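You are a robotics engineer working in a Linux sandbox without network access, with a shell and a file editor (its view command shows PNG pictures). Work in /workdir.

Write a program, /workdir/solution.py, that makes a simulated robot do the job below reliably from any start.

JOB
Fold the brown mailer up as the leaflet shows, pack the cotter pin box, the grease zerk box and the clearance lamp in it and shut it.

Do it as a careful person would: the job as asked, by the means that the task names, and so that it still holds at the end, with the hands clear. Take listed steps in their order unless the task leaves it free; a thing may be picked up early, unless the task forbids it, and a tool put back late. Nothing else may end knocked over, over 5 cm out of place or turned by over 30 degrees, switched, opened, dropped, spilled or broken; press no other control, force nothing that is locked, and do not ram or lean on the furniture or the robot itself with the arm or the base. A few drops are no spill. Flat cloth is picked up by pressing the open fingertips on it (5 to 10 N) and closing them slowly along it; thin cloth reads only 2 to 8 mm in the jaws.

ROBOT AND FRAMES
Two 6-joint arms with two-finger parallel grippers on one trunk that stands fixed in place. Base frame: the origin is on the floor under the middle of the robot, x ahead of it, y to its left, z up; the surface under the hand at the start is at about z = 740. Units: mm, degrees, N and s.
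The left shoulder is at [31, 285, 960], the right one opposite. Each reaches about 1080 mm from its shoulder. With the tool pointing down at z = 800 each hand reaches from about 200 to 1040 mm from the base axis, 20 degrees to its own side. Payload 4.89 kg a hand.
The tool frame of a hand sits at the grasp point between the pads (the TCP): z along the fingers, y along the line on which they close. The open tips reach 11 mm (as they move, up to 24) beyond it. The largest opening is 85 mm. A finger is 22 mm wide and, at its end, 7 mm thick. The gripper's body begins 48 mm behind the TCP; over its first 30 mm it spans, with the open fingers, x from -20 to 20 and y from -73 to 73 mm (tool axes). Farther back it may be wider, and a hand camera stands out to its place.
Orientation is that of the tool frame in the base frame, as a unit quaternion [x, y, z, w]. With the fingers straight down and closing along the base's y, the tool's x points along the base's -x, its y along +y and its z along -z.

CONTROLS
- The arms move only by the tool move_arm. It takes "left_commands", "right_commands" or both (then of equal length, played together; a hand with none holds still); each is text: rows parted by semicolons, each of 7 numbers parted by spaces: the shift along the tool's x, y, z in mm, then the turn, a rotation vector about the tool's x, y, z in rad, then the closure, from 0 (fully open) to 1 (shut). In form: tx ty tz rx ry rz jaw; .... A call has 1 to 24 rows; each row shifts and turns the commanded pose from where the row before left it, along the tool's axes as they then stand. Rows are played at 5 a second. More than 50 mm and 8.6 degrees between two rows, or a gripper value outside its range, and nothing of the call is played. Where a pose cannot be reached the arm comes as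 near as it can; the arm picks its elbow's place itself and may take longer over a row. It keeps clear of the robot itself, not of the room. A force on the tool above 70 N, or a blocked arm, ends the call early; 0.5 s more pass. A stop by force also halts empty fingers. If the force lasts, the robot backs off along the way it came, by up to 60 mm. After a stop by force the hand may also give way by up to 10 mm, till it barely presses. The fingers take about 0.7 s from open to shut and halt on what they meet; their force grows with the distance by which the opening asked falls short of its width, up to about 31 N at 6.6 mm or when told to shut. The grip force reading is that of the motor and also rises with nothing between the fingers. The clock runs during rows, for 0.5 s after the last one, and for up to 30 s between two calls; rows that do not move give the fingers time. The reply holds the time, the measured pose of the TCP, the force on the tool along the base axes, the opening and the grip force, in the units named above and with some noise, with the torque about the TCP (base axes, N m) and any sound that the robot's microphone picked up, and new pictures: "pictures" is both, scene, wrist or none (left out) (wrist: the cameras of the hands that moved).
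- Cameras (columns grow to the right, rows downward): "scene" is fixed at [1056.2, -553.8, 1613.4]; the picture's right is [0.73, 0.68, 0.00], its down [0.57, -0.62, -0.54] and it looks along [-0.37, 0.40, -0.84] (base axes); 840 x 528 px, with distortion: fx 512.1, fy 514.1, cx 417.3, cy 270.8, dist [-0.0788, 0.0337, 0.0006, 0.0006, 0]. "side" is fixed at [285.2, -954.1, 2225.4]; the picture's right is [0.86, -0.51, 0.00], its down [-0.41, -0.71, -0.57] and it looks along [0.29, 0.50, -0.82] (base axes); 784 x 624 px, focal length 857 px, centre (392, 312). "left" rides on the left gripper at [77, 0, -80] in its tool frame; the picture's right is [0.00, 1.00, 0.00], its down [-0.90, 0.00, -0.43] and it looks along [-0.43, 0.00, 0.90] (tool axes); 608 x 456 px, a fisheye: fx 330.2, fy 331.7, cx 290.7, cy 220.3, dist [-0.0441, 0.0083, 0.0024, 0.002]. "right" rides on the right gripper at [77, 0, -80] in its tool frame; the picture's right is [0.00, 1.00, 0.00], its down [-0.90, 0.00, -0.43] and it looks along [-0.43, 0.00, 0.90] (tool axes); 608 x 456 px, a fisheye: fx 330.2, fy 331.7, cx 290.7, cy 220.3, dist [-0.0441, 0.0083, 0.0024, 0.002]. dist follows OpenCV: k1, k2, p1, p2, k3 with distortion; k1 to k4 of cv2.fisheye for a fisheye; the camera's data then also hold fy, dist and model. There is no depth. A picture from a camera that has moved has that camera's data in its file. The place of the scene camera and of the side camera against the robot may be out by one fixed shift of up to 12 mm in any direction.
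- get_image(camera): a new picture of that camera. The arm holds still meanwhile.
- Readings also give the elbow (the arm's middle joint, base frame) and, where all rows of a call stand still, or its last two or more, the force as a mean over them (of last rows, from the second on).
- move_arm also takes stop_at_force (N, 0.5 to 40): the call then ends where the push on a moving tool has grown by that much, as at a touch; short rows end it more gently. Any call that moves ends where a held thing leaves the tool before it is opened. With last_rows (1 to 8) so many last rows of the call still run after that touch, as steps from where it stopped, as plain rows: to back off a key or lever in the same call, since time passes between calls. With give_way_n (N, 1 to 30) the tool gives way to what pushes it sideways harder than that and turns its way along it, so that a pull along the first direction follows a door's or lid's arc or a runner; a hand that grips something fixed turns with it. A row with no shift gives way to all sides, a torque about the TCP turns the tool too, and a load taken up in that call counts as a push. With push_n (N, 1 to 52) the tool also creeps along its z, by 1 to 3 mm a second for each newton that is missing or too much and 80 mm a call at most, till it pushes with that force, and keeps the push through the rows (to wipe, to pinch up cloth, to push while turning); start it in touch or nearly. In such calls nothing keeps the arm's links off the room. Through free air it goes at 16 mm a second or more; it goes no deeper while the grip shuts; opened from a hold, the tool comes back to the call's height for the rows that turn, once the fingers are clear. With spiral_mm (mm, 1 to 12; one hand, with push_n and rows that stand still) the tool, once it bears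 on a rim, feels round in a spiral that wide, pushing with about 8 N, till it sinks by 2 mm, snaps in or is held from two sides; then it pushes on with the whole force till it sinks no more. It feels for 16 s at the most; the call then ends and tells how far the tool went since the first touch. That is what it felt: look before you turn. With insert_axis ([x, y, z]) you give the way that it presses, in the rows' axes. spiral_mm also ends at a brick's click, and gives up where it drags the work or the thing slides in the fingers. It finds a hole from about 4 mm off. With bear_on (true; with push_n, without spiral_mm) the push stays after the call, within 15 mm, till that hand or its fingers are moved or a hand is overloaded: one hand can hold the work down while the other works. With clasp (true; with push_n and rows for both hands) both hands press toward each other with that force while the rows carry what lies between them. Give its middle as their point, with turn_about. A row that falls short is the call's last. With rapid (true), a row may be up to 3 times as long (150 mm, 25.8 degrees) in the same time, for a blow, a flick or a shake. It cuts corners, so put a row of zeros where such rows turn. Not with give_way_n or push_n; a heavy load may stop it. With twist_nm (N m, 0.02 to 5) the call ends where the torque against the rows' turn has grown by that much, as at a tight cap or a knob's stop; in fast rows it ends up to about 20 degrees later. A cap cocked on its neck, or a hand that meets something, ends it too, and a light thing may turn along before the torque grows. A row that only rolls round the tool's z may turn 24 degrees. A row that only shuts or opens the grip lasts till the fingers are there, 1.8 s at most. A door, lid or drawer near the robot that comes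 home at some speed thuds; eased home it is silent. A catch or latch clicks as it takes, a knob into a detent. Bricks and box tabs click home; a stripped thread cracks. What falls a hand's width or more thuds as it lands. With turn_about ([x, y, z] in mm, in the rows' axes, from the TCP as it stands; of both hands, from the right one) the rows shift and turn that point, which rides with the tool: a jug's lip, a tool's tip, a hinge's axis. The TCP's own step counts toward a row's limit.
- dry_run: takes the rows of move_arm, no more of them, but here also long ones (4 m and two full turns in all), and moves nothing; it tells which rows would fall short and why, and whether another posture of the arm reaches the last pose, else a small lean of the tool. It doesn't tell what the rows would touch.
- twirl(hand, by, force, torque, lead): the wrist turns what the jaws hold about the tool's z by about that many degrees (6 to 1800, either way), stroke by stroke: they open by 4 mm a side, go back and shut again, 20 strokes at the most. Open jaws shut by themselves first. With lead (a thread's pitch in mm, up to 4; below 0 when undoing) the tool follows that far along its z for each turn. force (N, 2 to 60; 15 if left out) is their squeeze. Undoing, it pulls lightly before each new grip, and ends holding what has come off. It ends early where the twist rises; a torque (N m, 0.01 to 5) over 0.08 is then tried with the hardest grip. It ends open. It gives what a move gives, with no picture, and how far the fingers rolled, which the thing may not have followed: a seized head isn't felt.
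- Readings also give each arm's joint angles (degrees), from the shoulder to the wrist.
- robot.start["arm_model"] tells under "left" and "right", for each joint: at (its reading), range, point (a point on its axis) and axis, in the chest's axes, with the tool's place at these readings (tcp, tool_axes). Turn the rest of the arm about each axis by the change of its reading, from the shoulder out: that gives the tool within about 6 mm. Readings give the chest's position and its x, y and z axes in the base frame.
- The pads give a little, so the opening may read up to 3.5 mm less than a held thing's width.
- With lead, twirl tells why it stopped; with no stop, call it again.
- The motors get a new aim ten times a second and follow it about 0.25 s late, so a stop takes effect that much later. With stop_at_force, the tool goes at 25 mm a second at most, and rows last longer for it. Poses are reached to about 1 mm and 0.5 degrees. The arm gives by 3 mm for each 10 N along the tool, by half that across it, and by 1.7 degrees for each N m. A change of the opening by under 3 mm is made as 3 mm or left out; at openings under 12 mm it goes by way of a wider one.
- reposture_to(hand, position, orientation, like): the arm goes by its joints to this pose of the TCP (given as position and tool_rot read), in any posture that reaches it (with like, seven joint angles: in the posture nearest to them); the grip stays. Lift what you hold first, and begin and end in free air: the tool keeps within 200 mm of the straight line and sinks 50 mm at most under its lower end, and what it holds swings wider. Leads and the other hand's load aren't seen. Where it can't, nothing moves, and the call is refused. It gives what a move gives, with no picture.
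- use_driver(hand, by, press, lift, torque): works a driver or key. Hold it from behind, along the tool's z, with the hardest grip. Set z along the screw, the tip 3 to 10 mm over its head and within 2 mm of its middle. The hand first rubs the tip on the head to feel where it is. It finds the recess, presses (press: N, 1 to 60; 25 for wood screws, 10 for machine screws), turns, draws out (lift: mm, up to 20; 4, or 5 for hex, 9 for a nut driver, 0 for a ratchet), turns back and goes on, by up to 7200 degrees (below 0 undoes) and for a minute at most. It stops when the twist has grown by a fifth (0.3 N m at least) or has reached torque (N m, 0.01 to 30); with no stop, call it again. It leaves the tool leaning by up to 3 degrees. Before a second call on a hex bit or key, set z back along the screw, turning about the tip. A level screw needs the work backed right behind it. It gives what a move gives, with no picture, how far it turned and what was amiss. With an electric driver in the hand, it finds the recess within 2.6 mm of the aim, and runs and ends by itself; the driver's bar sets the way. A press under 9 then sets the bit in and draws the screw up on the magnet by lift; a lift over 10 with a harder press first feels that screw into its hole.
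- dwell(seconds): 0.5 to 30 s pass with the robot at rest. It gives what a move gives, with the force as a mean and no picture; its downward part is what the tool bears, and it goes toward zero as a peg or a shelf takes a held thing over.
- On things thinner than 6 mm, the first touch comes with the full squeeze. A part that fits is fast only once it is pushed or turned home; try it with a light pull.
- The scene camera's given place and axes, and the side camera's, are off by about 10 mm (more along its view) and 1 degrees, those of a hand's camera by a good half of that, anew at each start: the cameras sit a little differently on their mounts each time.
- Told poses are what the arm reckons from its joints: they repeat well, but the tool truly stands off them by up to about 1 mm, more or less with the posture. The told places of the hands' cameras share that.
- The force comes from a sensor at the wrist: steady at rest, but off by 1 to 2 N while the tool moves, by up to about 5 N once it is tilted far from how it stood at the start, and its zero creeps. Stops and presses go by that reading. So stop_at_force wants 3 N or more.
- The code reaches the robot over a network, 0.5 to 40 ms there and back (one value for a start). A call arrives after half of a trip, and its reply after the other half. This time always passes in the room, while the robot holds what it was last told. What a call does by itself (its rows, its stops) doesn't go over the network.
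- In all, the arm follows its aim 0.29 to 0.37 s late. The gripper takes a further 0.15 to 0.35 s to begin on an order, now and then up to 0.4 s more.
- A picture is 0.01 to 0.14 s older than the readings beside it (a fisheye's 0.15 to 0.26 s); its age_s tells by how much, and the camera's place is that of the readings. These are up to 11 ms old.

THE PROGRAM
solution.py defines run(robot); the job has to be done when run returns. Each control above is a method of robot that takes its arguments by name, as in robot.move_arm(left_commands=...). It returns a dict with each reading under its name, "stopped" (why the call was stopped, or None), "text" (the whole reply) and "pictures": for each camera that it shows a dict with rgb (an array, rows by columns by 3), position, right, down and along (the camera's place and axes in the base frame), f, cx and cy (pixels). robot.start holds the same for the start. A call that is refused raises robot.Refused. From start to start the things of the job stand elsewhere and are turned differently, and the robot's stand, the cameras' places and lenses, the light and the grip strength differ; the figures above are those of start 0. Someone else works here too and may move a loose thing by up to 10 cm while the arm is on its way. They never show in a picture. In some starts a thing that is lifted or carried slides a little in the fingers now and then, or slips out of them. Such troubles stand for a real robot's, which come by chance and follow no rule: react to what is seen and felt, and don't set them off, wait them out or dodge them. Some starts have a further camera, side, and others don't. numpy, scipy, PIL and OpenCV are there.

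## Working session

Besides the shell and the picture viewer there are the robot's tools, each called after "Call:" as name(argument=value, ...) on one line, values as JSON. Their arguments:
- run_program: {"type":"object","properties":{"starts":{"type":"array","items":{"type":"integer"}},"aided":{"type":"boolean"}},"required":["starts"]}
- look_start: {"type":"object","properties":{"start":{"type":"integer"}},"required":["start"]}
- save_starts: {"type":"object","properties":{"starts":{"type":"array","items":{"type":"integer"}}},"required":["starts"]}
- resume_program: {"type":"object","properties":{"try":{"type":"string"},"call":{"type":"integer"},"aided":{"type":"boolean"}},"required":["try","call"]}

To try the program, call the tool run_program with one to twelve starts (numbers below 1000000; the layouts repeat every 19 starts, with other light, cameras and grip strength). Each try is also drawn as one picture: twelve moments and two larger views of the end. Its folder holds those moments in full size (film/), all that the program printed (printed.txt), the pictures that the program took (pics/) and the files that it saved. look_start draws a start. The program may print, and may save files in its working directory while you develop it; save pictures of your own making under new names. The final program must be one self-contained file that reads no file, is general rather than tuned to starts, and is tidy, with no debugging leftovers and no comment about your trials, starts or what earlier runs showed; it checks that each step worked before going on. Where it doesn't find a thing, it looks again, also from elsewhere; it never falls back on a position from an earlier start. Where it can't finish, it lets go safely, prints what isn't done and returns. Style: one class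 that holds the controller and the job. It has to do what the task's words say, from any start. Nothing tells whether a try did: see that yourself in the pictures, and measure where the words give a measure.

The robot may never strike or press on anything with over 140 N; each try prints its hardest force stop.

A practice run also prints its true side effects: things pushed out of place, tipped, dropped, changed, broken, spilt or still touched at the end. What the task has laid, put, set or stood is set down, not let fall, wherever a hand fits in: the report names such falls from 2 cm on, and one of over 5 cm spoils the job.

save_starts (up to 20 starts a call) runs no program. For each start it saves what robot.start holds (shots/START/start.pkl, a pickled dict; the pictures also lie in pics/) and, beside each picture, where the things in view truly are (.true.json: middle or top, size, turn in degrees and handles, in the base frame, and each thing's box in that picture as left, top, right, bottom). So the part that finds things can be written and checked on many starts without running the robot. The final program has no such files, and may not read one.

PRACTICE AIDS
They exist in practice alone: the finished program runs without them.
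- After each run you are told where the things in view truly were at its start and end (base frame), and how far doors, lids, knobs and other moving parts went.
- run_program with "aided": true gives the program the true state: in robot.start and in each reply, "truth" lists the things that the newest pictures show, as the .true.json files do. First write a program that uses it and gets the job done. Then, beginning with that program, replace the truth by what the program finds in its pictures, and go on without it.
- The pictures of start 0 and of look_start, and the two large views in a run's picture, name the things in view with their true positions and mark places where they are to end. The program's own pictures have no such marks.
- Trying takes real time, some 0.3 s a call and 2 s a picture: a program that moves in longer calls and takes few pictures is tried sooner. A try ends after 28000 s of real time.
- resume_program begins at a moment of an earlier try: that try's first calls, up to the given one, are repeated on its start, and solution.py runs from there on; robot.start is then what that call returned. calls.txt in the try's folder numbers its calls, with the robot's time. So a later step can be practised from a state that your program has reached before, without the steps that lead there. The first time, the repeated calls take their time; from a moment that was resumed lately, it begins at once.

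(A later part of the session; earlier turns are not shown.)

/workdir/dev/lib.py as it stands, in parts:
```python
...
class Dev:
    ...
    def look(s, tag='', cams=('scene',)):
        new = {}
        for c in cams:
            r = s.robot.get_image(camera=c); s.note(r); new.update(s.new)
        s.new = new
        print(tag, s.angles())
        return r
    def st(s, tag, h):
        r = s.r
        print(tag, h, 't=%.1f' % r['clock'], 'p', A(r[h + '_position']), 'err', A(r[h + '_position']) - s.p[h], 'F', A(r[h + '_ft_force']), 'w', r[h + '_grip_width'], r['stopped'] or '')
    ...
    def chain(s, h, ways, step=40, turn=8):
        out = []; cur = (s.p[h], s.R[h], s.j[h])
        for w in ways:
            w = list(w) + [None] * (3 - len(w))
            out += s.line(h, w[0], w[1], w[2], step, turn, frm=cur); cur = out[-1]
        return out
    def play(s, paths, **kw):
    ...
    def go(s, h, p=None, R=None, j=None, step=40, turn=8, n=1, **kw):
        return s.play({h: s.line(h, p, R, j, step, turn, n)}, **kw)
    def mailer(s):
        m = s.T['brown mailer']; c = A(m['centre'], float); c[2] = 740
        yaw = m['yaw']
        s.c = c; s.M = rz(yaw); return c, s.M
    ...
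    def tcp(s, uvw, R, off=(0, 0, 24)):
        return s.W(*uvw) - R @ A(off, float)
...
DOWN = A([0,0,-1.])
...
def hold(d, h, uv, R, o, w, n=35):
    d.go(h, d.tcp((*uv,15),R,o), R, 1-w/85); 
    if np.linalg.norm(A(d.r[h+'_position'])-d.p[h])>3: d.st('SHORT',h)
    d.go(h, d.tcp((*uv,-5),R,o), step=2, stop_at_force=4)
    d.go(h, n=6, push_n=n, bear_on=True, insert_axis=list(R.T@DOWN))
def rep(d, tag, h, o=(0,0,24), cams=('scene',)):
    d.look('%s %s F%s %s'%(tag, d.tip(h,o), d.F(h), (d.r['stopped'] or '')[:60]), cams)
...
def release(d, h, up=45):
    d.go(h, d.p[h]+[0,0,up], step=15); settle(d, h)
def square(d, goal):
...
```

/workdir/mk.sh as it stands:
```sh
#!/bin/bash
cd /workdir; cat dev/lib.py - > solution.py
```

View /workdir/v/leaf.png

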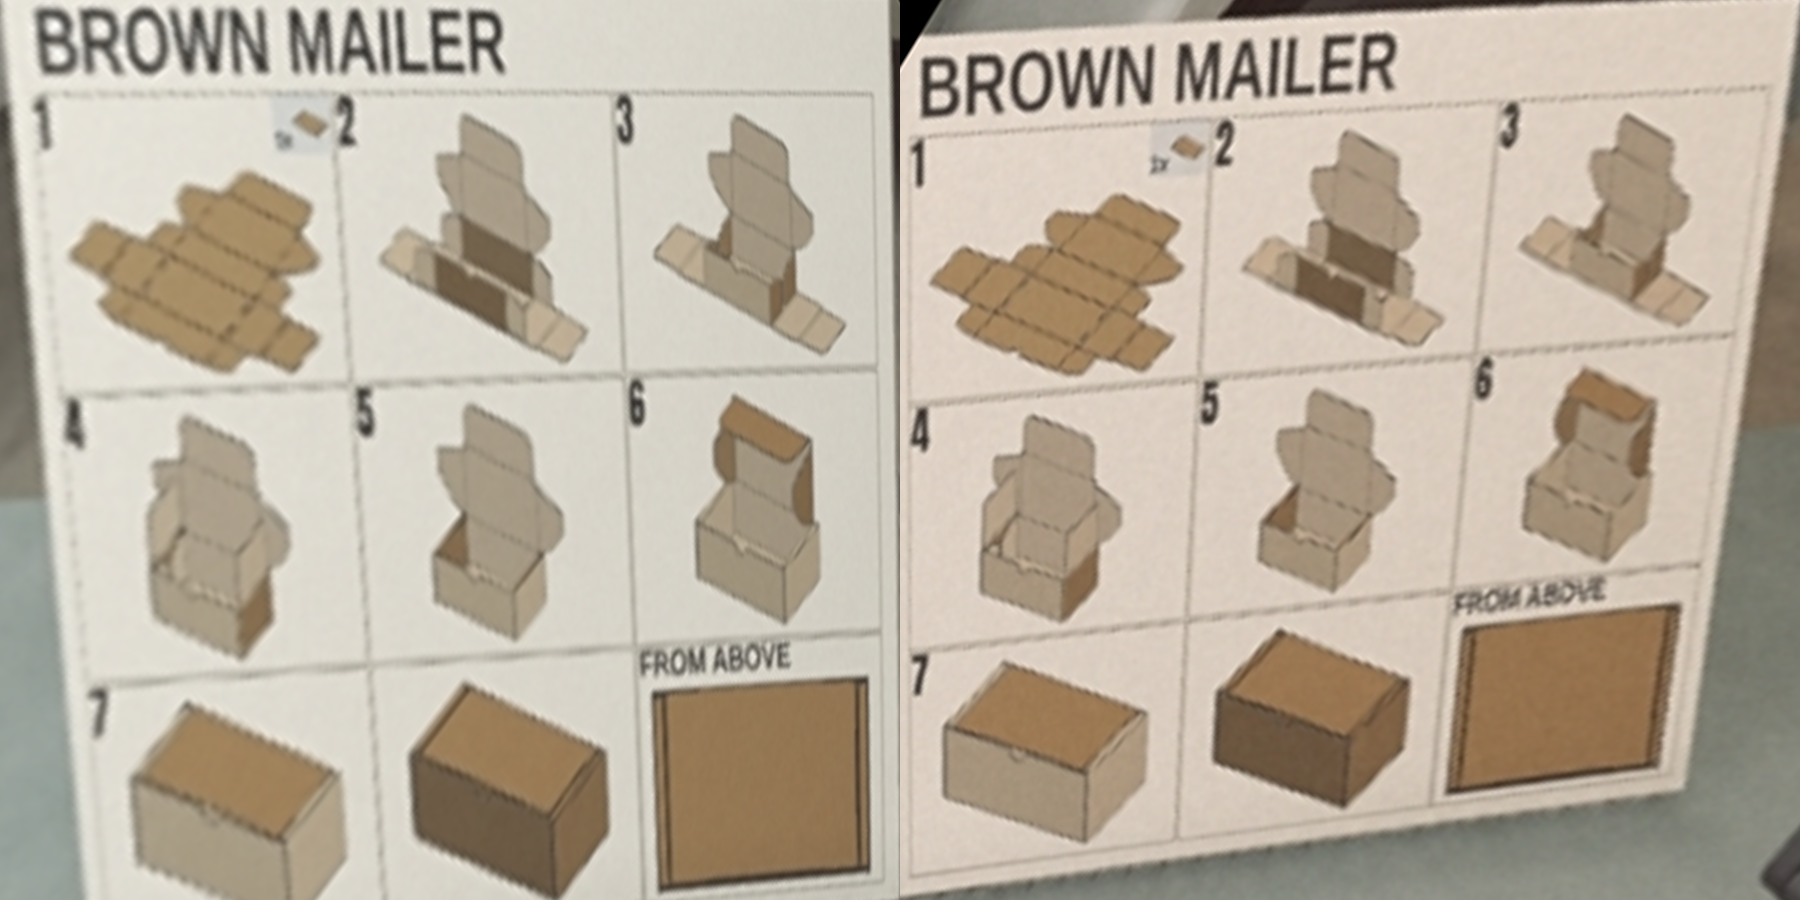

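View /workdir/v/a.png

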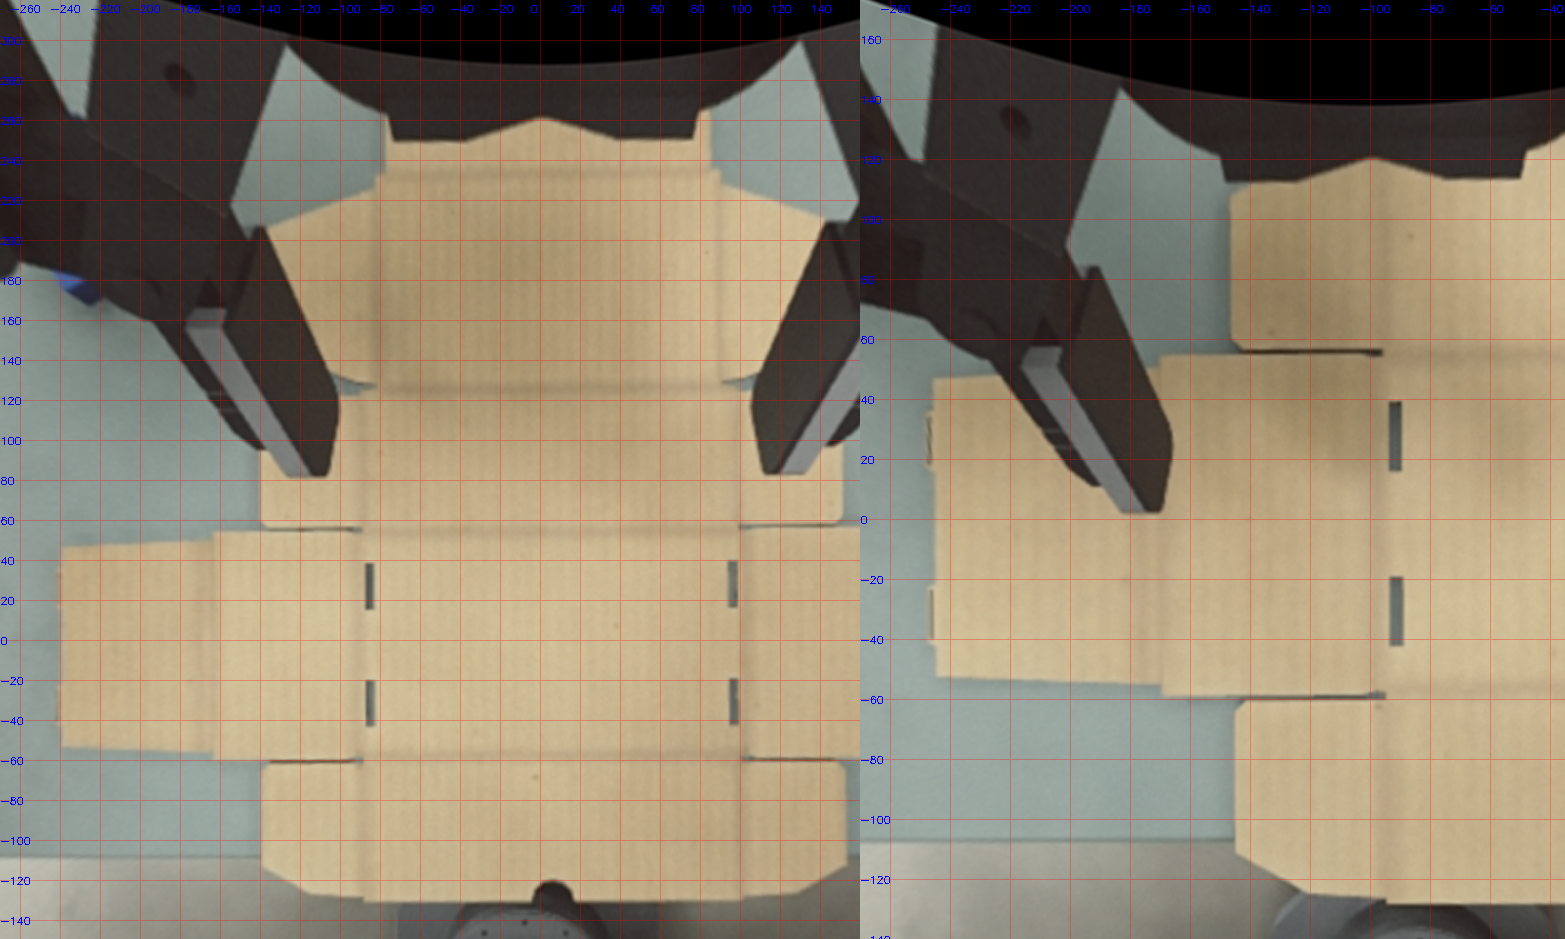

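```bash
cd /workdir; cat > dev/clr.py <<'E'
"""offline clearance model, everything in the mailer frame"""
import numpy as np, cv2
from scipy.spatial.transform import Rotation as Rot
from scipy.spatial import cKDTree
A=np.array
def ztip(w): return np.sqrt(57.5**2-(w/2-5.7)**2)-33.2
def rax(ax,d): return Rot.from_rotvec(A(ax,float)/np.linalg.norm(ax)*np.radians(d)).as_matrix()
def box(x,y,z,d=4):
    g=[np.linspace(a,b,max(2,int(abs(b-a)/d)+1)) for a,b in (x,y,z)]
    P=np.stack(np.meshgrid(*g,indexing='ij'),-1)
    m=np.zeros(P.shape[:3],bool); m[[0,-1]]=1; m[:,[0,-1]]=1; m[:,:,[0,-1]]=1
    return P[m]
def hand(w):
    """parts in the tool frame"""
    t=ztip(w); h=w/2; out={}
    for s,n in ((1,'+'),(-1,'-')):
        f=[box((-11,11),(h,h+7),(t-5,t),3),box((-11,11),(h,h+12),(t-43,t-5),3)]
        k=[]
        zs=np.arange(t-45,-78,-3.)
        for z in zs:
            a=np.interp(-z,[45-t,71,78],[0,1,1])
            yo=np.interp(a,[0,1],[h+30,63+(w/85)*10]); yi=np.interp(-z,[45-t,48,78],[h,0,0]); xw=np.interp(a,[0,.3,1],[14,19,20])
            k.append(box((-xw,xw),(yi,yo),(z,z-.1),4))
        out['f'+n]=np.vstack(f)*[1,s,1]; out['k'+n]=np.vstack(k)*[1,s,1]
    th=np.radians(np.arange(0,360,8)); 
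    out['body']=np.vstack([np.c_[r*np.cos(th),r*np.sin(th),np.full(len(th),z)] for z in np.arange(-78,-262,-6.) for r in [38 if z>-165 else 45]])
    out['cam']=box((37,98),(-21,21),(-126,-68),5); out['sbox']=box((-60,-35),(-20,20),(-126,-81),5)
    return out
def mir(P): return [(-u,v) for u,v in P]
EAR=[(94.8,58.5),(141,58.5),(145.5,63),(145.5,111),(120,125),(94.8,127)]
WING=[(86.8,130.5),(106,135),(135,158),(152,190),(153,207),(86.8,232)]
def rectp(u0,u1,v0,v1): return [(u0,v0),(u1,v0),(u1,v1),(u0,v1)]
PAN={'floor':(None,None,None,rectp(-98.2,98.2,-56.5,56.5)),
 'F':('floor',(0,-56.5),(-1,0,0),rectp(-95,95,-129.5,-56.5)),'B':('floor',(0,56.5),(1,0,0),rectp(-95,95,56.5,129.5)),
 'LID':('B',(0,129.5),(1,0,0),rectp(-86.8,86.8,129.5,239)),'tuck':('LID',(0,239),(1,0,0),rectp(-82,82,239,305))}
for s,n in ((1,'r'),(-1,'l')):
    m=(lambda P:P) if s>0 else mir; ax=(0,-s,0)
    PAN[n+'fe']=('F',(s*94.8,0),ax,m([(u,-v) for u,v in EAR])); PAN[n+'be']=('B',(s*94.8,0),ax,m(EAR))
    PAN[n+'o']=('floor',(s*98.2,0),ax,m(rectp(98.2,171.3,-57,57))); PAN[n+'t']=(n+'o',(s*171.3,0),ax,m(rectp(171.3,178.1,-53,53)))
    PAN[n+'i']=(n+'t',(s*178.1,0),ax,m([(178.1,-53),(247,-50),(247,50),(178.1,53)])); PAN[n+'w']=('LID',(s*86.8,0),ax,m(WING))
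def xf(n,ang):
    par,pt,ax,_=PAN[n]
    if par is None: return np.eye(3),np.zeros(3)
    R,t=xf(par,ang); Q=rax(ax,ang.get(n,0)); p=A([*pt,1.5])
    return R@Q,t+R@(p-Q@p)
def pt(n,ang,u,v,w=1.5):
    R,t=xf(n,ang); return t+R@A([u,v,w],float)
def pdist(poly,P):
    poly=A(poly,float); a=poly; b=np.roll(poly,-1,0); e=b-a
    d=P[:,None,:2]-a; t=np.clip((d*e).sum(-1)/(e*e).sum(-1),0,1)
    dd=np.linalg.norm(d-t[...,None]*e,axis=-1).min(1)
    cr=e[:,0]*d[...,1]-e[:,1]*d[...,0]; ins=(cr>=0).all(1)|(cr<=0).all(1)
    return np.hypot(np.where(ins,0,dd),P[:,2]-1.5)-1.5
def clear(p,R,w,ang,lim=15,other=None):
    H={k:v@R.T+p for k,v in hand(w).items()}; out=[]
    for n in PAN:
        Q,t=xf(n,ang)
        for k,P in H.items():
            d=pdist(PAN[n][3],(P-t)@Q).min()
            if d<lim: out.append((d,k+':'+n))
    for k,P in H.items():
        if P[:,2].min()<lim: out.append((P[:,2].min(),k+':table'))
    if other:
        O=np.vstack([v@other[1].T+other[0] for v in hand(other[2]).values()])
        d=cKDTree(O).query(np.vstack(list(H.values())))[0].min()
        if d<60: out.append((d,'HANDS'))
    return ' '.join('%s=%.0f'%(n,d) for d,n in sorted(out))
def unit(v): v=A(v,float); return v/np.linalg.norm(v)
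def tool(z,x):
    z=unit(z); x=A(x,float); x=unit(x-z*(x@z)); return np.column_stack([x,np.cross(z,x),z])
def lean(du=0,dv=0): return unit([-np.tan(np.radians(du)),-np.tan(np.radians(dv)),-1])
def sin(d): return np.sin(np.radians(d))
def cos(d): return np.cos(np.radians(d))
E
cat > /tmp/a.py <<'E'
import sys; sys.path.insert(0,'dev')
from clr import *
for x in ([0,-1,0],[0,0,1],[0,1,0]):
  print('x',x)
  for a in (15,30,50,70,90,110,125,140):
    ang={'B':a}
    d=unit([.85,np.interp(a,[15,90,140],[.1,.3,.1]),np.interp(a,[15,90,140],[.45,.4,.6])]); R=tool(-d,x)
    n=A([0,sin(a),-cos(a)])
    off=12+max(0,-(d@n))*28
    tip=pt('B',ang,58,252,0)+n*off
    print(a,tip.round(),clear(tip-R[:,2]*24,R,0,ang))
print('holder')
for uv,l in (((-65,-25),(-45,-15)),((-65,-25),(-45,-30)),((-65,0),(-45,0)),((-185,0),(-30,0)),((-200,0),(-30,0))):
  R=tool(lean(*l),[0,-1,0]); p=A([*uv,7])-R[:,2]*24
  for ang in ({'B':100},{'B':110},{'B':120},{'B':130},{'B':142},{'B':80,'F':110},{'B':80,'F':142}):
    print(uv,l,ang,' '.join(x for x in clear(p,R,0,ang).split() if not any(k in x for k in (':floor',':table',':lo',':li',':lt'))))
E
python3 /tmp/a.py
```

```text
x [0, -1, 0]
15 [ 58. 252.  28.] f+:tuck=-1 k+:tuck=6 f-:tuck=8 f+:LID=9 f-:LID=11 cam:rw=13 k+:LID=13 k-:LID=14
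30 [ 58. 237.  80.] f+:tuck=-1 k+:tuck=2 f-:tuck=6 f+:LID=11 f-:LID=13
50 [ 58. 195. 140.] f+:tuck=-1 k+:tuck=-0 f-:tuck=4 f+:LID=9 f-:LID=9
70 [ 58. 136. 181.] f+:tuck=-1 f-:tuck=2 k+:tuck=3 f-:LID=5 f+:LID=9
90 [ 58.  70. 197.] f+:tuck=2 f-:tuck=2 f-:LID=6 f+:LID=13 k+:tuck=14
110 [ 58.   2. 190.] f-:tuck=0 f+:tuck=2 f-:LID=8
125 [ 58. -45. 169.] f-:tuck=-0 f+:tuck=4 f-:LID=10
140 [ 58. -85. 138.] f-:tuck=0 f+:tuck=5 f-:LID=10
x [0, 0, 1]
15 [ 58. 252.  28.] f-:tuck=-1 f+:tuck=0 k-:rw=3 k+:tuck=4 f-:LID=7 k-:tuck=9 k-:LID=10
30 [ 58. 237.  80.] f-:tuck=-1 f+:tuck=1 k+:tuck=6 k-:tuck=8 f-:LID=9 k-:rw=12
50 [ 58. 195. 140.] f-:tuck=-1 f+:tuck=4 k+:tuck=8 k-:tuck=8 f-:LID=9
70 [ 58. 136. 181.] f-:tuck=-1 f-:LID=7 f+:tuck=7 k-:tuck=11 k+:tuck=14
90 [ 58.  70. 197.] f-:tuck=1 f-:LID=6 f+:tuck=11 f+:LID=14
110 [ 58.   2. 190.] f-:tuck=1 f-:LID=6 f+:tuck=10 f+:LID=10 k-:tuck=15
125 [ 58. -45. 169.] f-:tuck=0 f+:tuck=8 f-:LID=8 f+:LID=9
140 [ 58. -85. 138.] f-:tuck=0 f+:tuck=6 f+:LID=8 f-:LID=8
x [0, 1, 0]
15 [ 58. 252.  28.] f-:tuck=-1 k-:tuck=6 f+:tuck=8 f-:LID=9 f+:LID=11 k-:LID=13 k+:LID=14
30 [ 58. 237.  80.] f-:tuck=-1 k-:tuck=2 f+:tuck=6 f-:LID=11 f+:LID=13
50 [ 58. 195. 140.] f-:tuck=-1 k-:tuck=-0 f+:tuck=4 f+:LID=9 f-:LID=9
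70 [ 58. 136. 181.] f-:tuck=-1 f+:tuck=2 k-:tuck=3 f+:LID=5 f-:LID=9
90 [ 58.  70. 197.] f-:tuck=2 f+:tuck=2 f+:LID=6 f-:LID=13 k-:tuck=14
110 [ 58.   2. 190.] f+:tuck=0 f-:tuck=2 f+:LID=8
125 [ 58. -45. 169.] f+:tuck=-0 f-:tuck=4 f+:LID=10
140 [ 58. -85. 138.] f+:tuck=0 f-:tuck=5 f+:LID=10
holder
(-65, -25) (-45, -15) {'B': 100} 
(-65, -25) (-45, -15) {'B': 110} sbox:lw=2
(-65, -25) (-45, -15) {'B': 120} sbox:lw=-1 body:lw=3 k-:lw=7 k-:LID=8
(-65, -25) (-45, -15) {'B': 130} body:lw=-1 k-:lw=-1 k-:LID=-1 sbox:lw=3 k+:lw=10
(-65, -25) (-45, -15) {'B': 142} k-:lw=-1 k-:LID=-1 k+:lw=-1 body:lw=-1 cam:lw=11 f-:lw=11 f-:LID=11
(-65, -25) (-45, -15) {'B': 80, 'F': 110} k-:lfe=-1 k+:lfe=-1 k-:F=-1 f-:F=-1 f+:F=-1 k+:F=-1 f+:lfe=-0 f-:lfe=-0
(-65, -25) (-45, -15) {'B': 80, 'F': 142} k+:lfe=-1 f+:F=-1 f-:F=-1 f+:lfe=-1 f-:lfe=3 k-:lfe=6 k+:F=7 k-:F=7
(-65, -25) (-45, -30) {'B': 100} k+:lfe=9 f+:F=14
(-65, -25) (-45, -30) {'B': 110} k+:lfe=9 f+:F=14
(-65, -25) (-45, -30) {'B': 120} sbox:lw=3 k+:lfe=9 f+:F=14
(-65, -25) (-45, -30) {'B': 130} k-:lw=-1 sbox:lw=-1 k-:LID=-0 body:lw=2 k+:lfe=9 f+:F=14
(-65, -25) (-45, -30) {'B': 142} k-:lw=-1 k-:LID=-1 body:lw=-1 k+:lw=-0 k-:tuck=4 sbox:lw=7 k+:lfe=9 f+:F=14
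(-65, -25) (-45, -30) {'B': 80, 'F': 110} k-:lfe=-1 k+:lfe=-1 k+:F=-1 k-:F=-1 f-:F=-1 f+:F=-1 f+:lfe=-1 f-:lfe=1 body:lfe=14
(-65, -25) (-45, -30) {'B': 80, 'F': 142} k+:lfe=-1 f-:F=-1 f+:F=-1 f+:lfe=-1 f-:lfe=6 k+:F=11 k-:lfe=12 k-:F=12
(-65, 0) (-45, 0) {'B': 100} sbox:lw=-1 body:lw=3 sbox:lbe=13 k-:lw=13 k-:LID=14
(-65, 0) (-45, 0) {'B': 110} k-:lw=-1 k-:LID=-1 body:lw=-1 sbox:lw=10 k-:B=11 k-:lbe=12 k+:lbe=12 body:lbe=13 k+:lw=14
(-65, 0) (-45, 0) {'B': 120} k-:LID=-1 k-:lw=-1 body:lw=-1 k-:B=-0 k-:lbe=1 k+:lbe=1 k+:lw=8 k+:B=13 body:lbe=14
(-65, 0) (-45, 0) {'B': 130} k-:lw=-1 k-:LID=-1 k+:lbe=-1 k-:lbe=-1 body:lw=-1 cam:lw=-1 k-:B=-1 k+:lw=0 f-:B=5 k+:B=6 f-:lbe=8 f-:LID=10 f+:lbe=10 f+:B=10 f-:lw=11
(-65, 0) (-45, 0) {'B': 142} f-:B=-1 k-:LID=-1 k-:lw=-1 k+:lbe=-1 cam:lw=-1 k-:lbe=-1 k+:lw=-1 body:lw=-1 f+:lbe=-1 f-:lbe=-1 f+:B=-1 k-:B=-1 f-:LID=-1 f-:lw=-0 k+:B=0 f+:lw=9 f+:LID=11 k+:LID=11
(-65, 0) (-45, 0) {'B': 80, 'F': 110} cam:lfe=2 k-:F=11 sbox:lw=11 k-:lfe=12 k+:lfe=12 body:lfe=13 sbox:lbe=14
(-65, 0) (-45, 0) {'B': 80, 'F': 142} f-:F=-1 k+:lfe=-1 k-:lfe=-1 f+:lfe=-1 f-:lfe=-1 f+:F=-1 k-:F=-1 k+:F=0 sbox:lw=11 sbox:lbe=14
(-185, 0) (-30, 0) {'B': 100} 
(-185, 0) (-30, 0) {'B': 110} 
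(-185, 0) (-30, 0) {'B': 120} 
(-185, 0) (-30, 0) {'B': 130} 
(-185, 0) (-30, 0) {'B': 142} 
(-185, 0) (-30, 0) {'B': 80, 'F': 110} 
(-185, 0) (-30, 0) {'B': 80, 'F': 142} 
(-200, 0) (-30, 0) {'B': 100} 
(-200, 0) (-30, 0) {'B': 110} 
(-200, 0) (-30, 0) {'B': 120} 
(-200, 0) (-30, 0) {'B': 130} 
(-200, 0) (-30, 0) {'B': 142} 
(-200, 0) (-30, 0) {'B': 80, 'F': 110} 
(-200, 0) (-30, 0) {'B': 80, 'F': 142} 
```

```bash
cd /workdir; ./mk.sh <<'E'
def bpt(a,u,r,off=0):
    """point of the back wall plane at angle a, off = distance behind its outer face"""
    return A([u,56.5+r*cos(a)+(1.5+off)*sin(a),1.5+r*sin(a)-(1.5+off)*cos(a)])
def run(robot):
    d = Dev(robot); d.look(); d.mailer()
    square(d,(578,-40))
    RD=d.tool(DOWN,[0,-1,0])
    def pose(a,u=58):
        dv=unit([.85,np.interp(a,[15,90,140],[.1,.3,.1]),np.interp(a,[15,90,140],[.45,.4,.6])])
        R=d.tool(-dv,[0,0,1]); n=A([0,sin(a),-cos(a)])
        return d.tcp(bpt(a,u,196,11+max(0,-(dv@n))*28),R),R,1.
    p,R,_=pose(10)
    d.play({'left':d.chain('left',[(d.tcp((-40,-120,60),RD),RD),(d.tcp((-40,-120,10),RD),)]),
            'right':d.chain('right',[(d.tcp((130,270,110),R),R),(d.tcp((120,262,22),R),)])})
    d.st('r','right')
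    for w in (-4,-8,-12,-16):
        d.go('left',d.tcp((-40,-120,w),RD),step=4); rep(d,'seesaw','left')
    d.go('right',d.tcp((58,254,18),R),step=15); rep(d,'under','right')
    d.go('left',d.tcp((-40,-120,50),RD),step=8); rep(d,'up','left')
    RL=d.tool(lean(-50,-10),[0,-1,0])
    d.go('left',d.tcp((-65,-10,60),RL),RL)
    d.go('left',d.tcp((-65,-10,15),RL))
    d.go('left',d.tcp((-65,-10,0),RL),step=2,stop_at_force=6)
    d.go('left', n=6, push_n=35, bear_on=True, insert_axis=list(RL.T@DOWN)); rep(d,'held','left')
    a0=12
    for a in (30,50,70,85,100):
        d.play({'right':[pose(x) for x in np.linspace(a0,a,5)[1:]]+[pose(a)]*2}); a0=a; rep(d,'B%d'%a,'right')
    d.play({'right':[pose(x) for x in np.linspace(a0,40,9)[1:]]}); rep(d,'rest','right',cams=('scene','side'))
E
```

```text
(no output)
```

Call:
run_program(starts=[12], aided=true)

```text
start 12: the program ran to its end; ended at 53 s after 44 calls; force stops 0; side effects: order box is still touched; order box flap is still touched; picture: runs/018_start12/film.png
truly, at the start (base frame, mm): brown mailer middle [646.0, -113.0, 741.0], turned -104.0 degrees; cotter pin box middle [819.0, 194.0, 748.0], turned 29.0 degrees; brown mailer inside top [650.0, -114.0, 743.0], turned -104.0 degrees; grease zerk box middle [777.0, 350.0, 748.0], turned -176.0 degrees; clearance lamp middle [792.0, -350.0, 748.0], turned -95.0 degrees; brown mailer right inner wall middle [596.0, -321.0, 741.0], turned to 0.0 degrees (shut 90.0, open 0.0); brown mailer right wall top middle [605.0, -283.0, 741.0], turned to 0.0 degrees (shut 90.0, open 0.0); brown mailer right front ear middle [529.0, -208.0, 741.0], turned to -0.0 degrees (shut 90.0, open 0.0); brown mailer right outer wall middle [614.0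, -244.0, 741.0], turned to -0.0 degrees (shut 90.0, open 0.0); brown mailer right back ear middle [707.0, -251.0, 741.0], turned to 0.0 degrees (shut 90.0, open 0.0); brown mailer front wall middle [556.0, -91.0, 741.0], turned to -0.0 degrees (shut 90.0, open 0.0); brown mailer back wall middle [737.0, -135.0, 741.0], turned to -0.0 degrees (shut 90.0, open 0.0); brown mailer right lid wing middle [798.0, -267.0, 741.0], turned to 0.0 degrees (shut 90.0, open 0.0); brown mailer left inner wall middle [697.0, 95.0, 741.0], turned to 0.0 degrees (shut 90.0, open 0.0); brown mailer lid middle [825.0, -157.0, 741.0], turned to -0.0 degrees (shut 90.0, open 0.0); brown mailer left front ear middle [585.0, 25.0, 741.0], turned to -0.0 degrees (shut 90.0, open 0.0)
truly, at the end (base frame, mm): brown mailer middle [571.0, -40.0, 741.0], turned -90.0 degrees; cotter pin box middle [819.0, 194.0, 748.0], turned 29.0 degrees; brown mailer inside top [575.0, -40.0, 743.0], turned -90.0 degrees; grease zerk box middle [777.0, 350.0, 748.0], turned -176.0 degrees; clearance lamp middle [792.0, -350.0, 748.0], turned -95.0 degrees; brown mailer left outer wall middle [571.0, 95.0, 742.0], turned to 0.4 degrees (shut 90.0, open 0.0); brown mailer tuck flap middle [794.0, -40.0, 878.0], turned to 1.2 degrees (shut 90.0, open 0.0); brown mailer right lid wing middle [727.0, -154.0, 822.0], turned to 0.6 degrees (shut 90.0, open 0.0); brown mailer left wall top middle [571.0, 135.0, 742.0], turned to 0.8 degrees (shut 90.0, open 0.0); brown mailer left front ear middle [480.0, 80.0, 743.0], turned to 1.3 degrees (shut 90.0, open 0.0); brown mailer left back ear middle [655.0, 80.0, 763.0], turned to 0.0 degrees (shut 90.0, open 0.0); brown mailer lid middle [727.0, -40.0, 822.0],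 turned to 0.8 degrees (shut 90.0, open 0.0); brown mailer front wall middle [478.0, -40.0, 742.0], turned to 1.2 degrees (shut 90.0, open 0.0); brown mailer back wall middle [656.0, -40.0, 764.0], turned to 38.7 degrees (shut 90.0, open 0.0); brown mailer left inner wall middle [571.0, 174.0, 743.0], turned to 0.7 degrees (shut 90.0, open 0.0); brown mailer left lid wing middle [727.0, 74.0, 822.0], turned to 0.0 degrees (shut 90.0, open 0.0)
truly, parts that move: brown mailer right inner wall turns from 90 (shut) to 0 (open) degrees: 0 at the start, 0 to 0.1 on the way, 0.1 at the end; brown mailer right wall top turns from 90 (shut) to 0 (open) degrees: 0 at the start, -0.1 to 0 on the way, -0.1 at the end; brown mailer right front ear turns from 90 (shut) to 0 (open) degrees: -0 at the start, -0 to -0 on the way, 0 at the end; brown mailer right outer wall turns from 90 (shut) to 0 (open) degrees: -0 at the start, -0 to -0 on the way, 0 at the end; brown mailer right back ear turns from 90 (shut) to 0 (open) degrees: 0 at the start, 0 to 0 on the way, 0 at the end; brown mailer front wall turns from 90 (shut) to 0 (open) degrees: -0 at the start, -4.4 to 1.2 on the way, 1.2 at the end; brown mailer back wall turns from 90 (shut) to 0 (open) degrees: -0 at the start, -1 to 91.7 on the way, 38.7 at the end; brown mailer right lid wing turns from 90 (shut) to 0 (open) degrees: 0 at the start, 0 to 4.4 on the way, 0.6 at the end
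 F=-0 B=-0 lfe=-0 rfe=-0 rbe=0 li=0 ro=-0 rt=0 ri=0 LID=-0 rw=0 | [646.0, -113.0, 741.0] yaw -104.0 tilt 0
dragged lfe=0 rfe=0 lbe=0 rbe=0 lo=0 lt=-0 li=0 ro=0 rt=-0 ri=0 rw=0 | [592.0, -30.0, 742.0] yaw -93.0 tilt 0
dragged lfe=0 rfe=0 lbe=0 rbe=0 lo=0 lt=-0 li=0 ro=0 rt=-0 ri=0 rw=0 | [578.0, -40.0, 742.0] yaw -91.0 tilt 0
dragged lfe=0 rfe=0 lbe=0 rbe=0 lo=0 lt=-0 li=0 ro=0 rt=-0 ri=0 lw=0 | [578.0, -40.0, 742.0] yaw -90.0 tilt 0
r right t=24.6 p [ 842.2 -181.8  773. ] err [-0.3 -0.7 -0.2] F [ 1.8 -0.4 -0.1] w 0.0 
seesaw [ -39.9 -120.3   -3.1] F[-1.3 -2.5  4.5]  F=-4 lfe=0 rfe=0 rbe=0 lo=0 lt=-0 li=0 ro=0 LID=0 rw=0 tuck=0 | [576.0, -40.0, 761.0] yaw -90.0 tilt 11
seesaw [ -39.9 -119.9   -6.7] F[-0.6  0.8  4.6]  F=-4 lfe=0 rfe=0 rbe=0 lo=0 lt=-0 li=0 ro=0 LID=0 rw=0 tuck=0 | [571.0, -40.0, 774.0] yaw -90.0 tilt 20
seesaw [ -39.8 -119.7  -10.6] F[-0.4  0.2  4. ]  F=-4 B=-1 lfe=0 rfe=0 rbe=0 lo=0 lt=-0 li=0 ro=0 rw=0 tuck=0 | [564.0, -40.0, 786.0] yaw -90.0 tilt 30
seesaw [ -39.9 -119.8  -15.3] F[-0.3 -0.8  3.1]  F=-4 B=-1 lfe=0 rfe=0 lbe=0 rbe=0 lo=0 lt=-0 li=0 ro=0 rw=0 | [554.0, -41.0, 796.0] yaw -90.0 tilt 39
under [ 58.5 253.6  17.7] F[ 0.9  2.1 -0.1]  F=-4 B=-1 lfe=0 rfe=0 lbe=0 lo=0 lt=-0 li=0 ro=0 LID=0 rw=0 | [554.0, -41.0, 796.0] yaw -90.0 tilt 39
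up [ -39.6 -120.3   49.9] F[ 0.2 -0.1 -0.5]  F=-1 B=-0 lfe=2 rfe=0 rbe=0 lo=-0 lt=-0 LID=0 lw=0 rw=4 tuck=-0 | [571.0, -40.0, 762.0] yaw -90.0 tilt 12
held [-64.4  -9.4   8.1] F[-1.3 -2.8 36.6]  F=1 B=8 lfe=1 lbe=0 rbe=0 lo=0 lt=1 li=1 LID=6 rw=1 tuck=0 | [571.0, -40.0, 741.0] yaw -90.0 tilt 0
B30 [ 58.8 236.6  80.4] F[ 0.9  2.  -2.3]  F=1 B=22 lfe=1 lbe=0 rbe=0 lo=0 lt=1 li=1 LID=11 rw=1 tuck=1 | [571.0, -40.0, 741.0] yaw -90.0 tilt 0
B50 [ 58.5 194.1 141. ] F[ 1.1  3.1 -1.2]  F=1 B=42 lfe=1 lbe=0 lo=0 lt=1 li=1 LID=10 lw=0 rw=1 tuck=1 | [571.0, -40.0, 741.0] yaw -90.0 tilt 0
B70 [ 58.3 134.7 180.9] F[0.9 3.5 0. ]  F=1 B=62 lfe=1 lbe=0 lo=0 lt=1 li=1 LID=10 lw=0 rw=1 tuck=1 | [571.0, -40.0, 741.0] yaw -90.0 tilt 0
B85 [ 58.7  85.6 195. ] F[0.6 3.3 0.2]  F=1 B=77 lfe=1 lbe=0 lo=0 lt=1 li=1 LID=9 lw=0 rw=1 tuck=1 | [571.0, -40.0, 741.0] yaw -90.0 tilt 0
B100 [ 58.5  34.4 196. ] F[0.2 3.3 0. ]  F=1 B=92 lfe=1 lbe=0 lo=0 lt=1 li=1 LID=9 lw=0 rw=1 tuck=1 | [571.0, -40.0, 741.0] yaw -90.0 tilt 0
rest [ 58.  218.7 112.4] F[0.7 1.7 0.2]  F=1 B=39 lfe=1 lbe=0 lo=0 lt=1 li=1 LID=1 lw=0 rw=1 tuck=1 | [571.0, -40.0, 741.0] yaw -90.0 tilt 0
```

```bash
cd /workdir; ls runs/015_start12 runs/018_start12; sed -n '/^def run/,$p' runs/015_start12/*.py; tail -5 runs/018_start12/calls.txt
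```

```text
runs/015_start12:
calls.txt
film
film.png
pics
printed.txt
solution.py

runs/018_start12:
calls.txt
film
film.png
pics
printed.txt
solution.py
def run(robot):
    d = Dev(robot); square(d,(600,-40))
    Rc=d.tool(lean(0,25),[0,-1,0])
    d.go('right',[500,-400,950])
    d.go('left', d.W(0,60,190), Rc, 0.); d.look('',('left',))
    d.go('left', d.W(-100,0,90), Rc, 0.); d.look('',('left',))
    RL=d.tool(lean(-40,0),[0,-1,0])
    d.go('left', d.tcp((-70,0,60),RL), RL, 1.)
    hold(d,'left',(-70,0),RL,(0,0,24),0,40)
    U=35
    def pose(a):
        R=d.tool(lean(15,-28),[0,-1,0])
        r=np.interp(a,[0,70,100],[72,72,62]); s=np.interp(a,[0,40,70,100],[18,13,10,0])
        return d.tcp((U,-56.5-r*cos(a)-1.5*sin(a),1.5+r*sin(a)-1.5*cos(a)),R,(-11,0,24-s)),R,1.
    p,R,_=pose(-8)
    d.play({'right': d.chain('right',[(p+d.M@[0,-30,60],R,1.),(p+d.M@[0,-30,0],),(p,)])}); rep(d,'under','right')
    a0=-8
    for a in (15,30,5,60,30,90,60,105,75,120,90):
        d.play({'right': [pose(x) for x in np.linspace(a0,a,9)[1:]]+[pose(a)]*3}); a0=a
        rep(d,a,'right')
    robot.dwell(seconds=30); rep(d,'30s','right')
40 50.8 s move_arm
41 50.8 s get_image
42 53.3 s move_arm
43 53.3 s get_image
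44 53.4 s get_image
```

View /workdir/runs/018_start12/film.png

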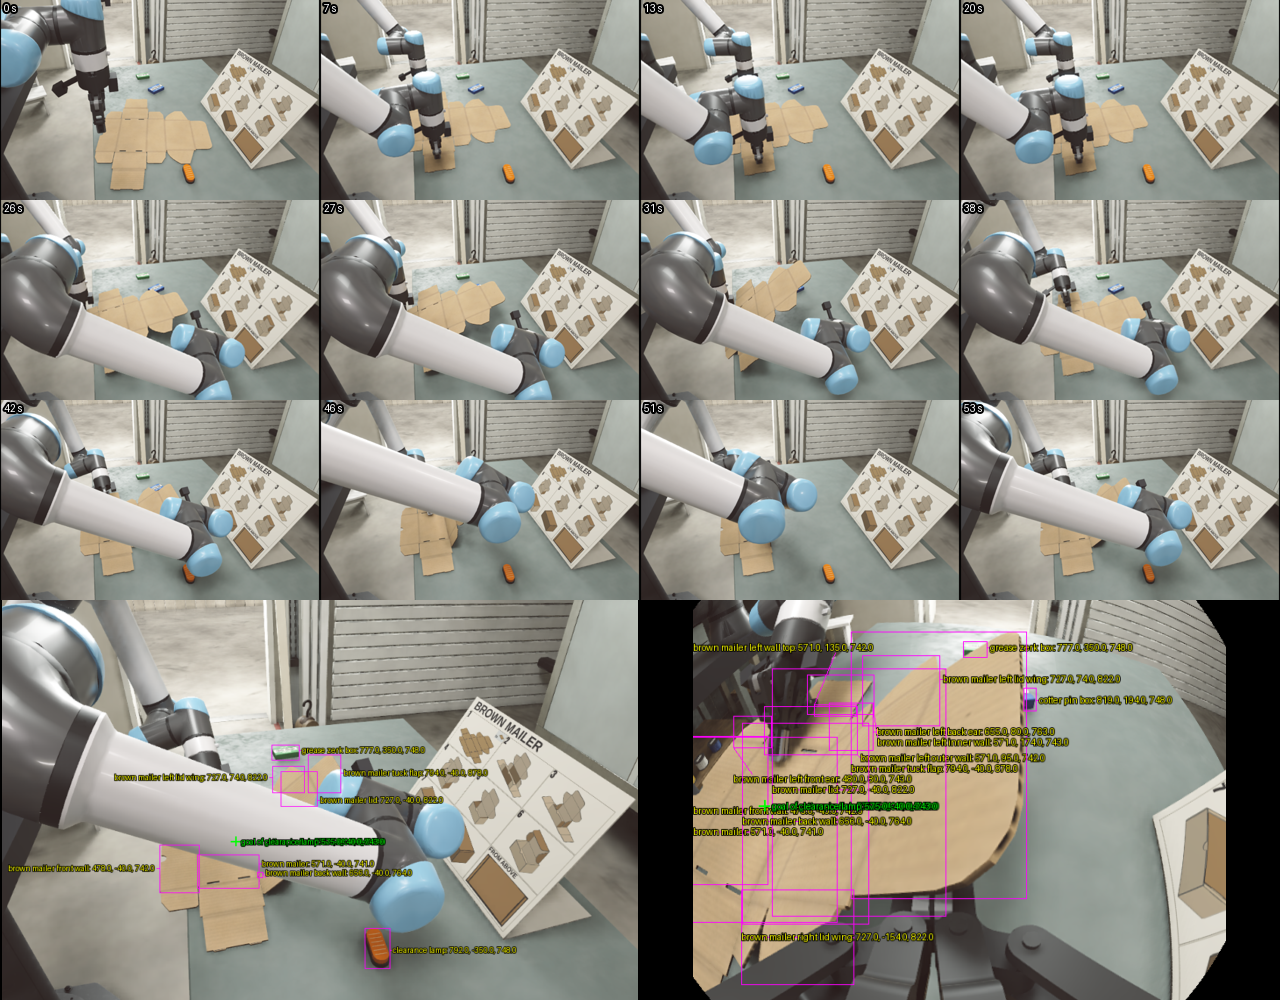

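```bash
cd /workdir; cat >> dev/lib.py <<'E'
def bpt(a,u,r,off=0):
    """point of the back wall plane at angle a, off = distance behind its outer face"""
    return A([u,56.5+r*cos(a)+(1.5+off)*sin(a),1.5+r*sin(a)-(1.5+off)*cos(a)])
def fpt(a,u,r,off=0):
    return bpt(a,u,r,off)*[1,-1,1]
def arc(d,h,pose,a0,a1,step=6,w=2,**kw):
    n=max(1,int(np.ceil(abs(a1-a0)/step)))
    return d.play({h:[pose(x) for x in np.linspace(a0,a1,n+1)[1:]]+[pose(a1)]*w},**kw)
E
./mk.sh <<'E'
def run(robot):
    d = Dev(robot); d.look(); d.mailer()
    def lid(a,u=58):
        dv=unit([.85,np.interp(a,[15,90,140],[.1,.3,.1]),np.interp(a,[15,90,140],[.45,.4,.6])])
        R=d.tool(-dv,[0,0,1]); n=A([0,sin(a),-cos(a)])
        return d.tcp(bpt(a,u,196,11+max(0,-(dv@n))*28),R),R,1.
    RF=d.tool(lean(15,-28),[0,-1,0])
    def front(a):
        R=d.tool(lean(15,np.interp(a,[90,150],[-28,-5])),[0,-1,0])
        r=np.interp(a,[0,70,100],[72,72,62]); s=np.interp(a,[0,40,70,100],[18,13,10,0])
        return d.tcp(fpt(a,35,r),R,(-11,0,24-s)),R,1.
    p,R,_=front(-8)
    d.play({'right': d.chain('right',[(d.p['right']+d.M@[110,10,20],),(d.tcp((200,100,150),R),),(d.tcp((100,-150,80),R),R),(p+d.M@[0,-30,60],),(p+d.M@[0,-30,0],),(p,)])}); rep(d,'under','right')
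    arc(d,'right',front,-8,100); rep(d,100,'right')
    arc(d,'right',front,100,45); rep(d,45,'right')
    release(d,'left',20)
    RL=d.tool(lean(-30,0),[0,-1,0])
    d.go('left',d.tcp((-190,0,40),RL),RL)
    hold(d,'left',(-190,0),RL,(0,0,24),0,40); rep(d,'held','left')
    p,R,_=lid(35)
    d.play({'right': d.chain('right',[(d.p['right']+d.M@[0,-10,70],),(d.tcp((200,0,170),R),),(p+d.M@[130,10,20],R),(p,)])}); rep(d,'under','right')
    arc(d,'right',lid,35,130); rep(d,130,'right')
    arc(d,'right',lid,130,140); rep(d,140,'right')
    arc(d,'right',lid,140,148); rep(d,148,'right')
    robot.dwell(seconds=10)
    arc(d,'right',lid,148,65); rep(d,'rest','right')
    p,R,_=front(50)
    d.play({'right': d.chain('right',[(d.p['right']+d.M@[140,10,0],),(d.tcp((200,0,200),R),),(p+d.M@[30,-20,70],R),(p+d.M@[0,-10,0],),(p,)])}); rep(d,'under','right')
    arc(d,'right',front,50,135); rep(d,135,'right')
    arc(d,'right',front,135,150); rep(d,150,'right')
    robot.dwell(seconds=10)
    arc(d,'right',front,150,65); rep(d,'rest','right')
E
```

```text
(no output)
```

Call:
resume_program(try="018_start12", call=44, aided=true)

```text
start 12: the program ran to its end; ended at 132 s after 37 calls; force stops 0; side effects: order box left inner is still touched; picture: runs/019_start12/film.png
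truly, at the start (base frame, mm): brown mailer middle [646.0, -113.0, 741.0], turned -104.0 degrees; cotter pin box middle [819.0, 194.0, 748.0], turned 29.0 degrees; brown mailer inside top [650.0, -114.0, 743.0], turned -104.0 degrees; grease zerk box middle [777.0, 350.0, 748.0], turned -176.0 degrees; clearance lamp middle [792.0, -350.0, 748.0], turned -95.0 degrees; brown mailer right inner wall middle [596.0, -321.0, 741.0], turned to 0.0 degrees (shut 90.0, open 0.0); brown mailer right wall top middle [605.0, -283.0, 741.0], turned to 0.0 degrees (shut 90.0, open 0.0); brown mailer right front ear middle [529.0, -208.0, 741.0], turned to -0.0 degrees (shut 90.0, open 0.0); brown mailer right outer wall middle [614.0, -244.0, 741.0], turned to -0.0 degrees (shut 90.0, open 0.0); brown mailer right back ear middle [707.0, -251.0, 741.0], turned to 0.0 degrees (shut 90.0, open 0.0); brown mailer front wall middle [556.0, -91.0, 741.0], turned to -0.0 degrees (shut 90.0, open 0.0); brown mailer back wall middle [737.0, -135.0, 741.0], turned to -0.0 degrees (shut 90.0, open 0.0); brown mailer right lid wing middle [798.0, -267.0, 741.0], turned to 0.0 degrees (shut 90.0, open 0.0); brown mailer left inner wall middle [697.0, 95.0, 741.0], turned to 0.0 degrees (shut 90.0, open 0.0); brown mailer lid middle [825.0, -157.0, 741.0], turned to -0.0 degrees (shut 90.0, open 0.0); brown mailer left front ear middle [585.0, 25.0, 741.0], turned to -0.0 degrees (shut 90.0, open 0.0)
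truly, at the end (base frame, mm): brown mailer middle [574.0, -40.0, 741.0], turned -89.0 degrees; cotter pin box middle [819.0, 194.0, 748.0], turned 29.0 degrees; brown mailer inside top [578.0, -40.0, 743.0], turned -89.0 degrees; grease zerk box middle [777.0, 350.0, 748.0], turned -176.0 degrees; clearance lamp middle [792.0, -350.0, 748.0], turned -95.0 degrees; brown mailer left inner wall middle [571.0, 174.0, 741.0], turned to 0.6 degrees (shut 90.0, open 0.0); brown mailer left wall top middle [572.0, 135.0, 741.0], turned to -0.5 degrees (shut 90.0, open 0.0); brown mailer front wall middle [515.0, -40.0, 778.0], turned to 86.2 degrees (shut 90.0, open 0.0); brown mailer left outer wall middle [572.0, 95.0, 742.0], turned to 0.0 degrees (shut 90.0, open 0.0); brown mailer right front ear middle [513.0, -160.0, 776.0], turned to -8.0 degrees (shut 90.0, open 0.0); brown mailer left front ear middle [510.0, 79.0, 776.0], turned to -8.0 degrees (shut 90.0, open 0.0); brown mailer left back ear middle [636.0, 81.0, 776.0], turned to -1.1 degrees (shut 90.0, open 0.0); brown mailer left lid wing middle [648.0, 75.0, 867.0], turned to 0.0 degrees (shut 90.0, open 0.0); brown mailer right outer wall middle [576.0, -175.0, 742.0], turned to 0.0 degrees (shut 90.0, open 0.0); brown mailer back wall middle [637.0, -39.0, 778.0], turned to 79.2 degrees (shut 90.0, open 0.0); brown mailer right wall top middle [576.0, -215.0, 742.0], turned to -0.0 degrees (shut 90.0, open 0.0)
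truly, parts that move: brown mailer right inner wall turns from 90 (shut) to 0 (open) degrees: 0 at the start, 0 to 0.1 on the way, 0.1 at the end; brown mailer right wall top turns from 90 (shut) to 0 (open) degrees: 0 at the start, -0.1 to 0 on the way, -0 at the end; brown mailer right front ear turns from 90 (shut) to 0 (open) degrees: -0 at the start, -19.9 to 0.1 on the way, -8 at the end; brown mailer right outer wall turns from 90 (shut) to 0 (open) degrees: -0 at the start, -0 to -0 on the way, 0 at the end; brown mailer right back ear turns from 90 (shut) to 0 (open) degrees: 0 at the start, -1.1 to 0 on the way, -1.1 at the end; brown mailer front wall turns from 90 (shut) to 0 (open) degrees: -0 at the start, -4.4 to 145.2 on the way, 86.2 at the end; brown mailer back wall turns from 90 (shut) to 0 (open) degrees: -0 at the start, -1 to 91.7 on the way, 79.2 at the end; brown mailer right lid wing turns from 90 (shut) to 0 (open) degrees: 0 at the start, 0 to 4.4 on the way, 0.6 at the end
 F=1 B=39 lfe=1 lbe=0 lo=0 lt=1 li=1 LID=1 lw=0 rw=1 tuck=1 | [571.0, -40.0, 741.0] yaw -90.0 tilt 0
under [  29.4 -128.6  -31.4] F[-0.7 -0.2 -1.3]  F=1 B=38 lfe=1 rfe=0 lbe=0 lo=0 lt=1 li=1 ro=0 LID=1 lw=0 | [571.0, -40.0, 741.0] yaw -90.0 tilt 0
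100 [ 33.6 -58.   58.6] F[-2.4 -3.  -1. ]  F=99 B=38 lfe=1 rfe=0 lbe=0 lo=0 lt=1 li=1 ro=0 rt=-0 lw=0 | [571.0, -40.0, 741.0] yaw -90.0 tilt 0
45 [  30.4 -112.8   35.2] F[-0.9  0.7 -0.8]  F=49 B=38 lfe=1 rfe=0 lbe=0 lo=0 lt=1 li=1 ro=0 LID=1 lw=0 | [571.0, -40.0, 741.0] yaw -90.0 tilt 0
   off left 14.36036211242595
held [-190.4   -0.3    3.2] F[ 1.5 -8.3 39.7]  F=49 B=38 lfe=1 rfe=0 lbe=0 lo=-0 lt=-0 li=0 ro=0 rt=-0 lw=0 | [571.0, -40.0, 742.0] yaw -90.0 tilt 0
under [ 57.5 227.3  98.1] F[ 1.   2.2 -0.2]  B=38 lfe=1 lbe=0 rbe=0 lo=-0 lt=-0 li=0 LID=1 lw=0 rw=1 tuck=1 | [571.0, -40.0, 742.0] yaw -90.0 tilt 0
130 [ 57.6 -60.9 159.5] F[1.1 2.8 0.2]  F=49 lfe=1 rfe=0 lbe=0 lo=0 lt=-1 li=1 LID=6 lw=0 rw=1 tuck=1 | [571.0, -40.0, 742.0] yaw -90.0 tilt 0
140 [ 58.1 -86.2 137.1] F[0.  2.8 0.7]  F=49 lfe=1 rfe=0 lbe=-0 lo=0 lt=-1 li=1 LID=8 lw=0 rw=1 tuck=1 | [571.0, -40.0, 742.0] yaw -90.0 tilt 0
148 [  57.5 -103.5  115.4] F[0.7 2.7 1.3]  F=49 lfe=1 rfe=0 lbe=-4 lo=0 lt=-1 li=1 LID=16 lw=0 rw=1 tuck=1 | [571.0, -40.0, 742.0] yaw -90.0 tilt 0
rest [ 57.6 149.2 173.7] F[0.7 1.3 0.4]  B=80 lfe=1 lbe=-1 rbe=-1 lo=0 lt=-1 li=1 LID=5 lw=0 rw=1 tuck=1 | [571.0, -40.0, 741.0] yaw -90.0 tilt 0
under [  30.  -109.4   39.5] F[-0.7  0.1 -1.3]  F=49 B=80 lfe=1 rfe=0 lbe=-1 lo=0 lt=-1 li=1 ro=0 rt=-0 lw=0 | [571.0, -40.0, 741.0] yaw -90.0 tilt 0
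135 [ 33.9 -26.3  44.1] F[ 0.5 -2.1  1.4]  F=134 B=80 lfe=0 rfe=0 lbe=-1 rbe=-1 lo=0 lt=-1 li=1 ro=0 LID=5 | [572.0, -40.0, 741.0] yaw -90.0 tilt 0
   off right 5.79775101605073
150 [ 33.9 -17.   38. ] F[ 1.6 -6.7 12.4]  F=142 B=79 lfe=-10 rfe=-10 lbe=-1 rbe=-1 lo=0 lt=-0 li=1 ro=0 LID=5 | [574.0, -40.0, 741.0] yaw -89.0 tilt 0
rest [ 31.2 -94.6  51.4] F[-1.   0.9 -1.1]  F=86 B=79 lfe=-8 rfe=-8 lbe=-1 lo=0 lt=-0 li=1 ro=0 rt=-0 lw=0 | [574.0, -40.0, 741.0] yaw -89.0 tilt 0
```

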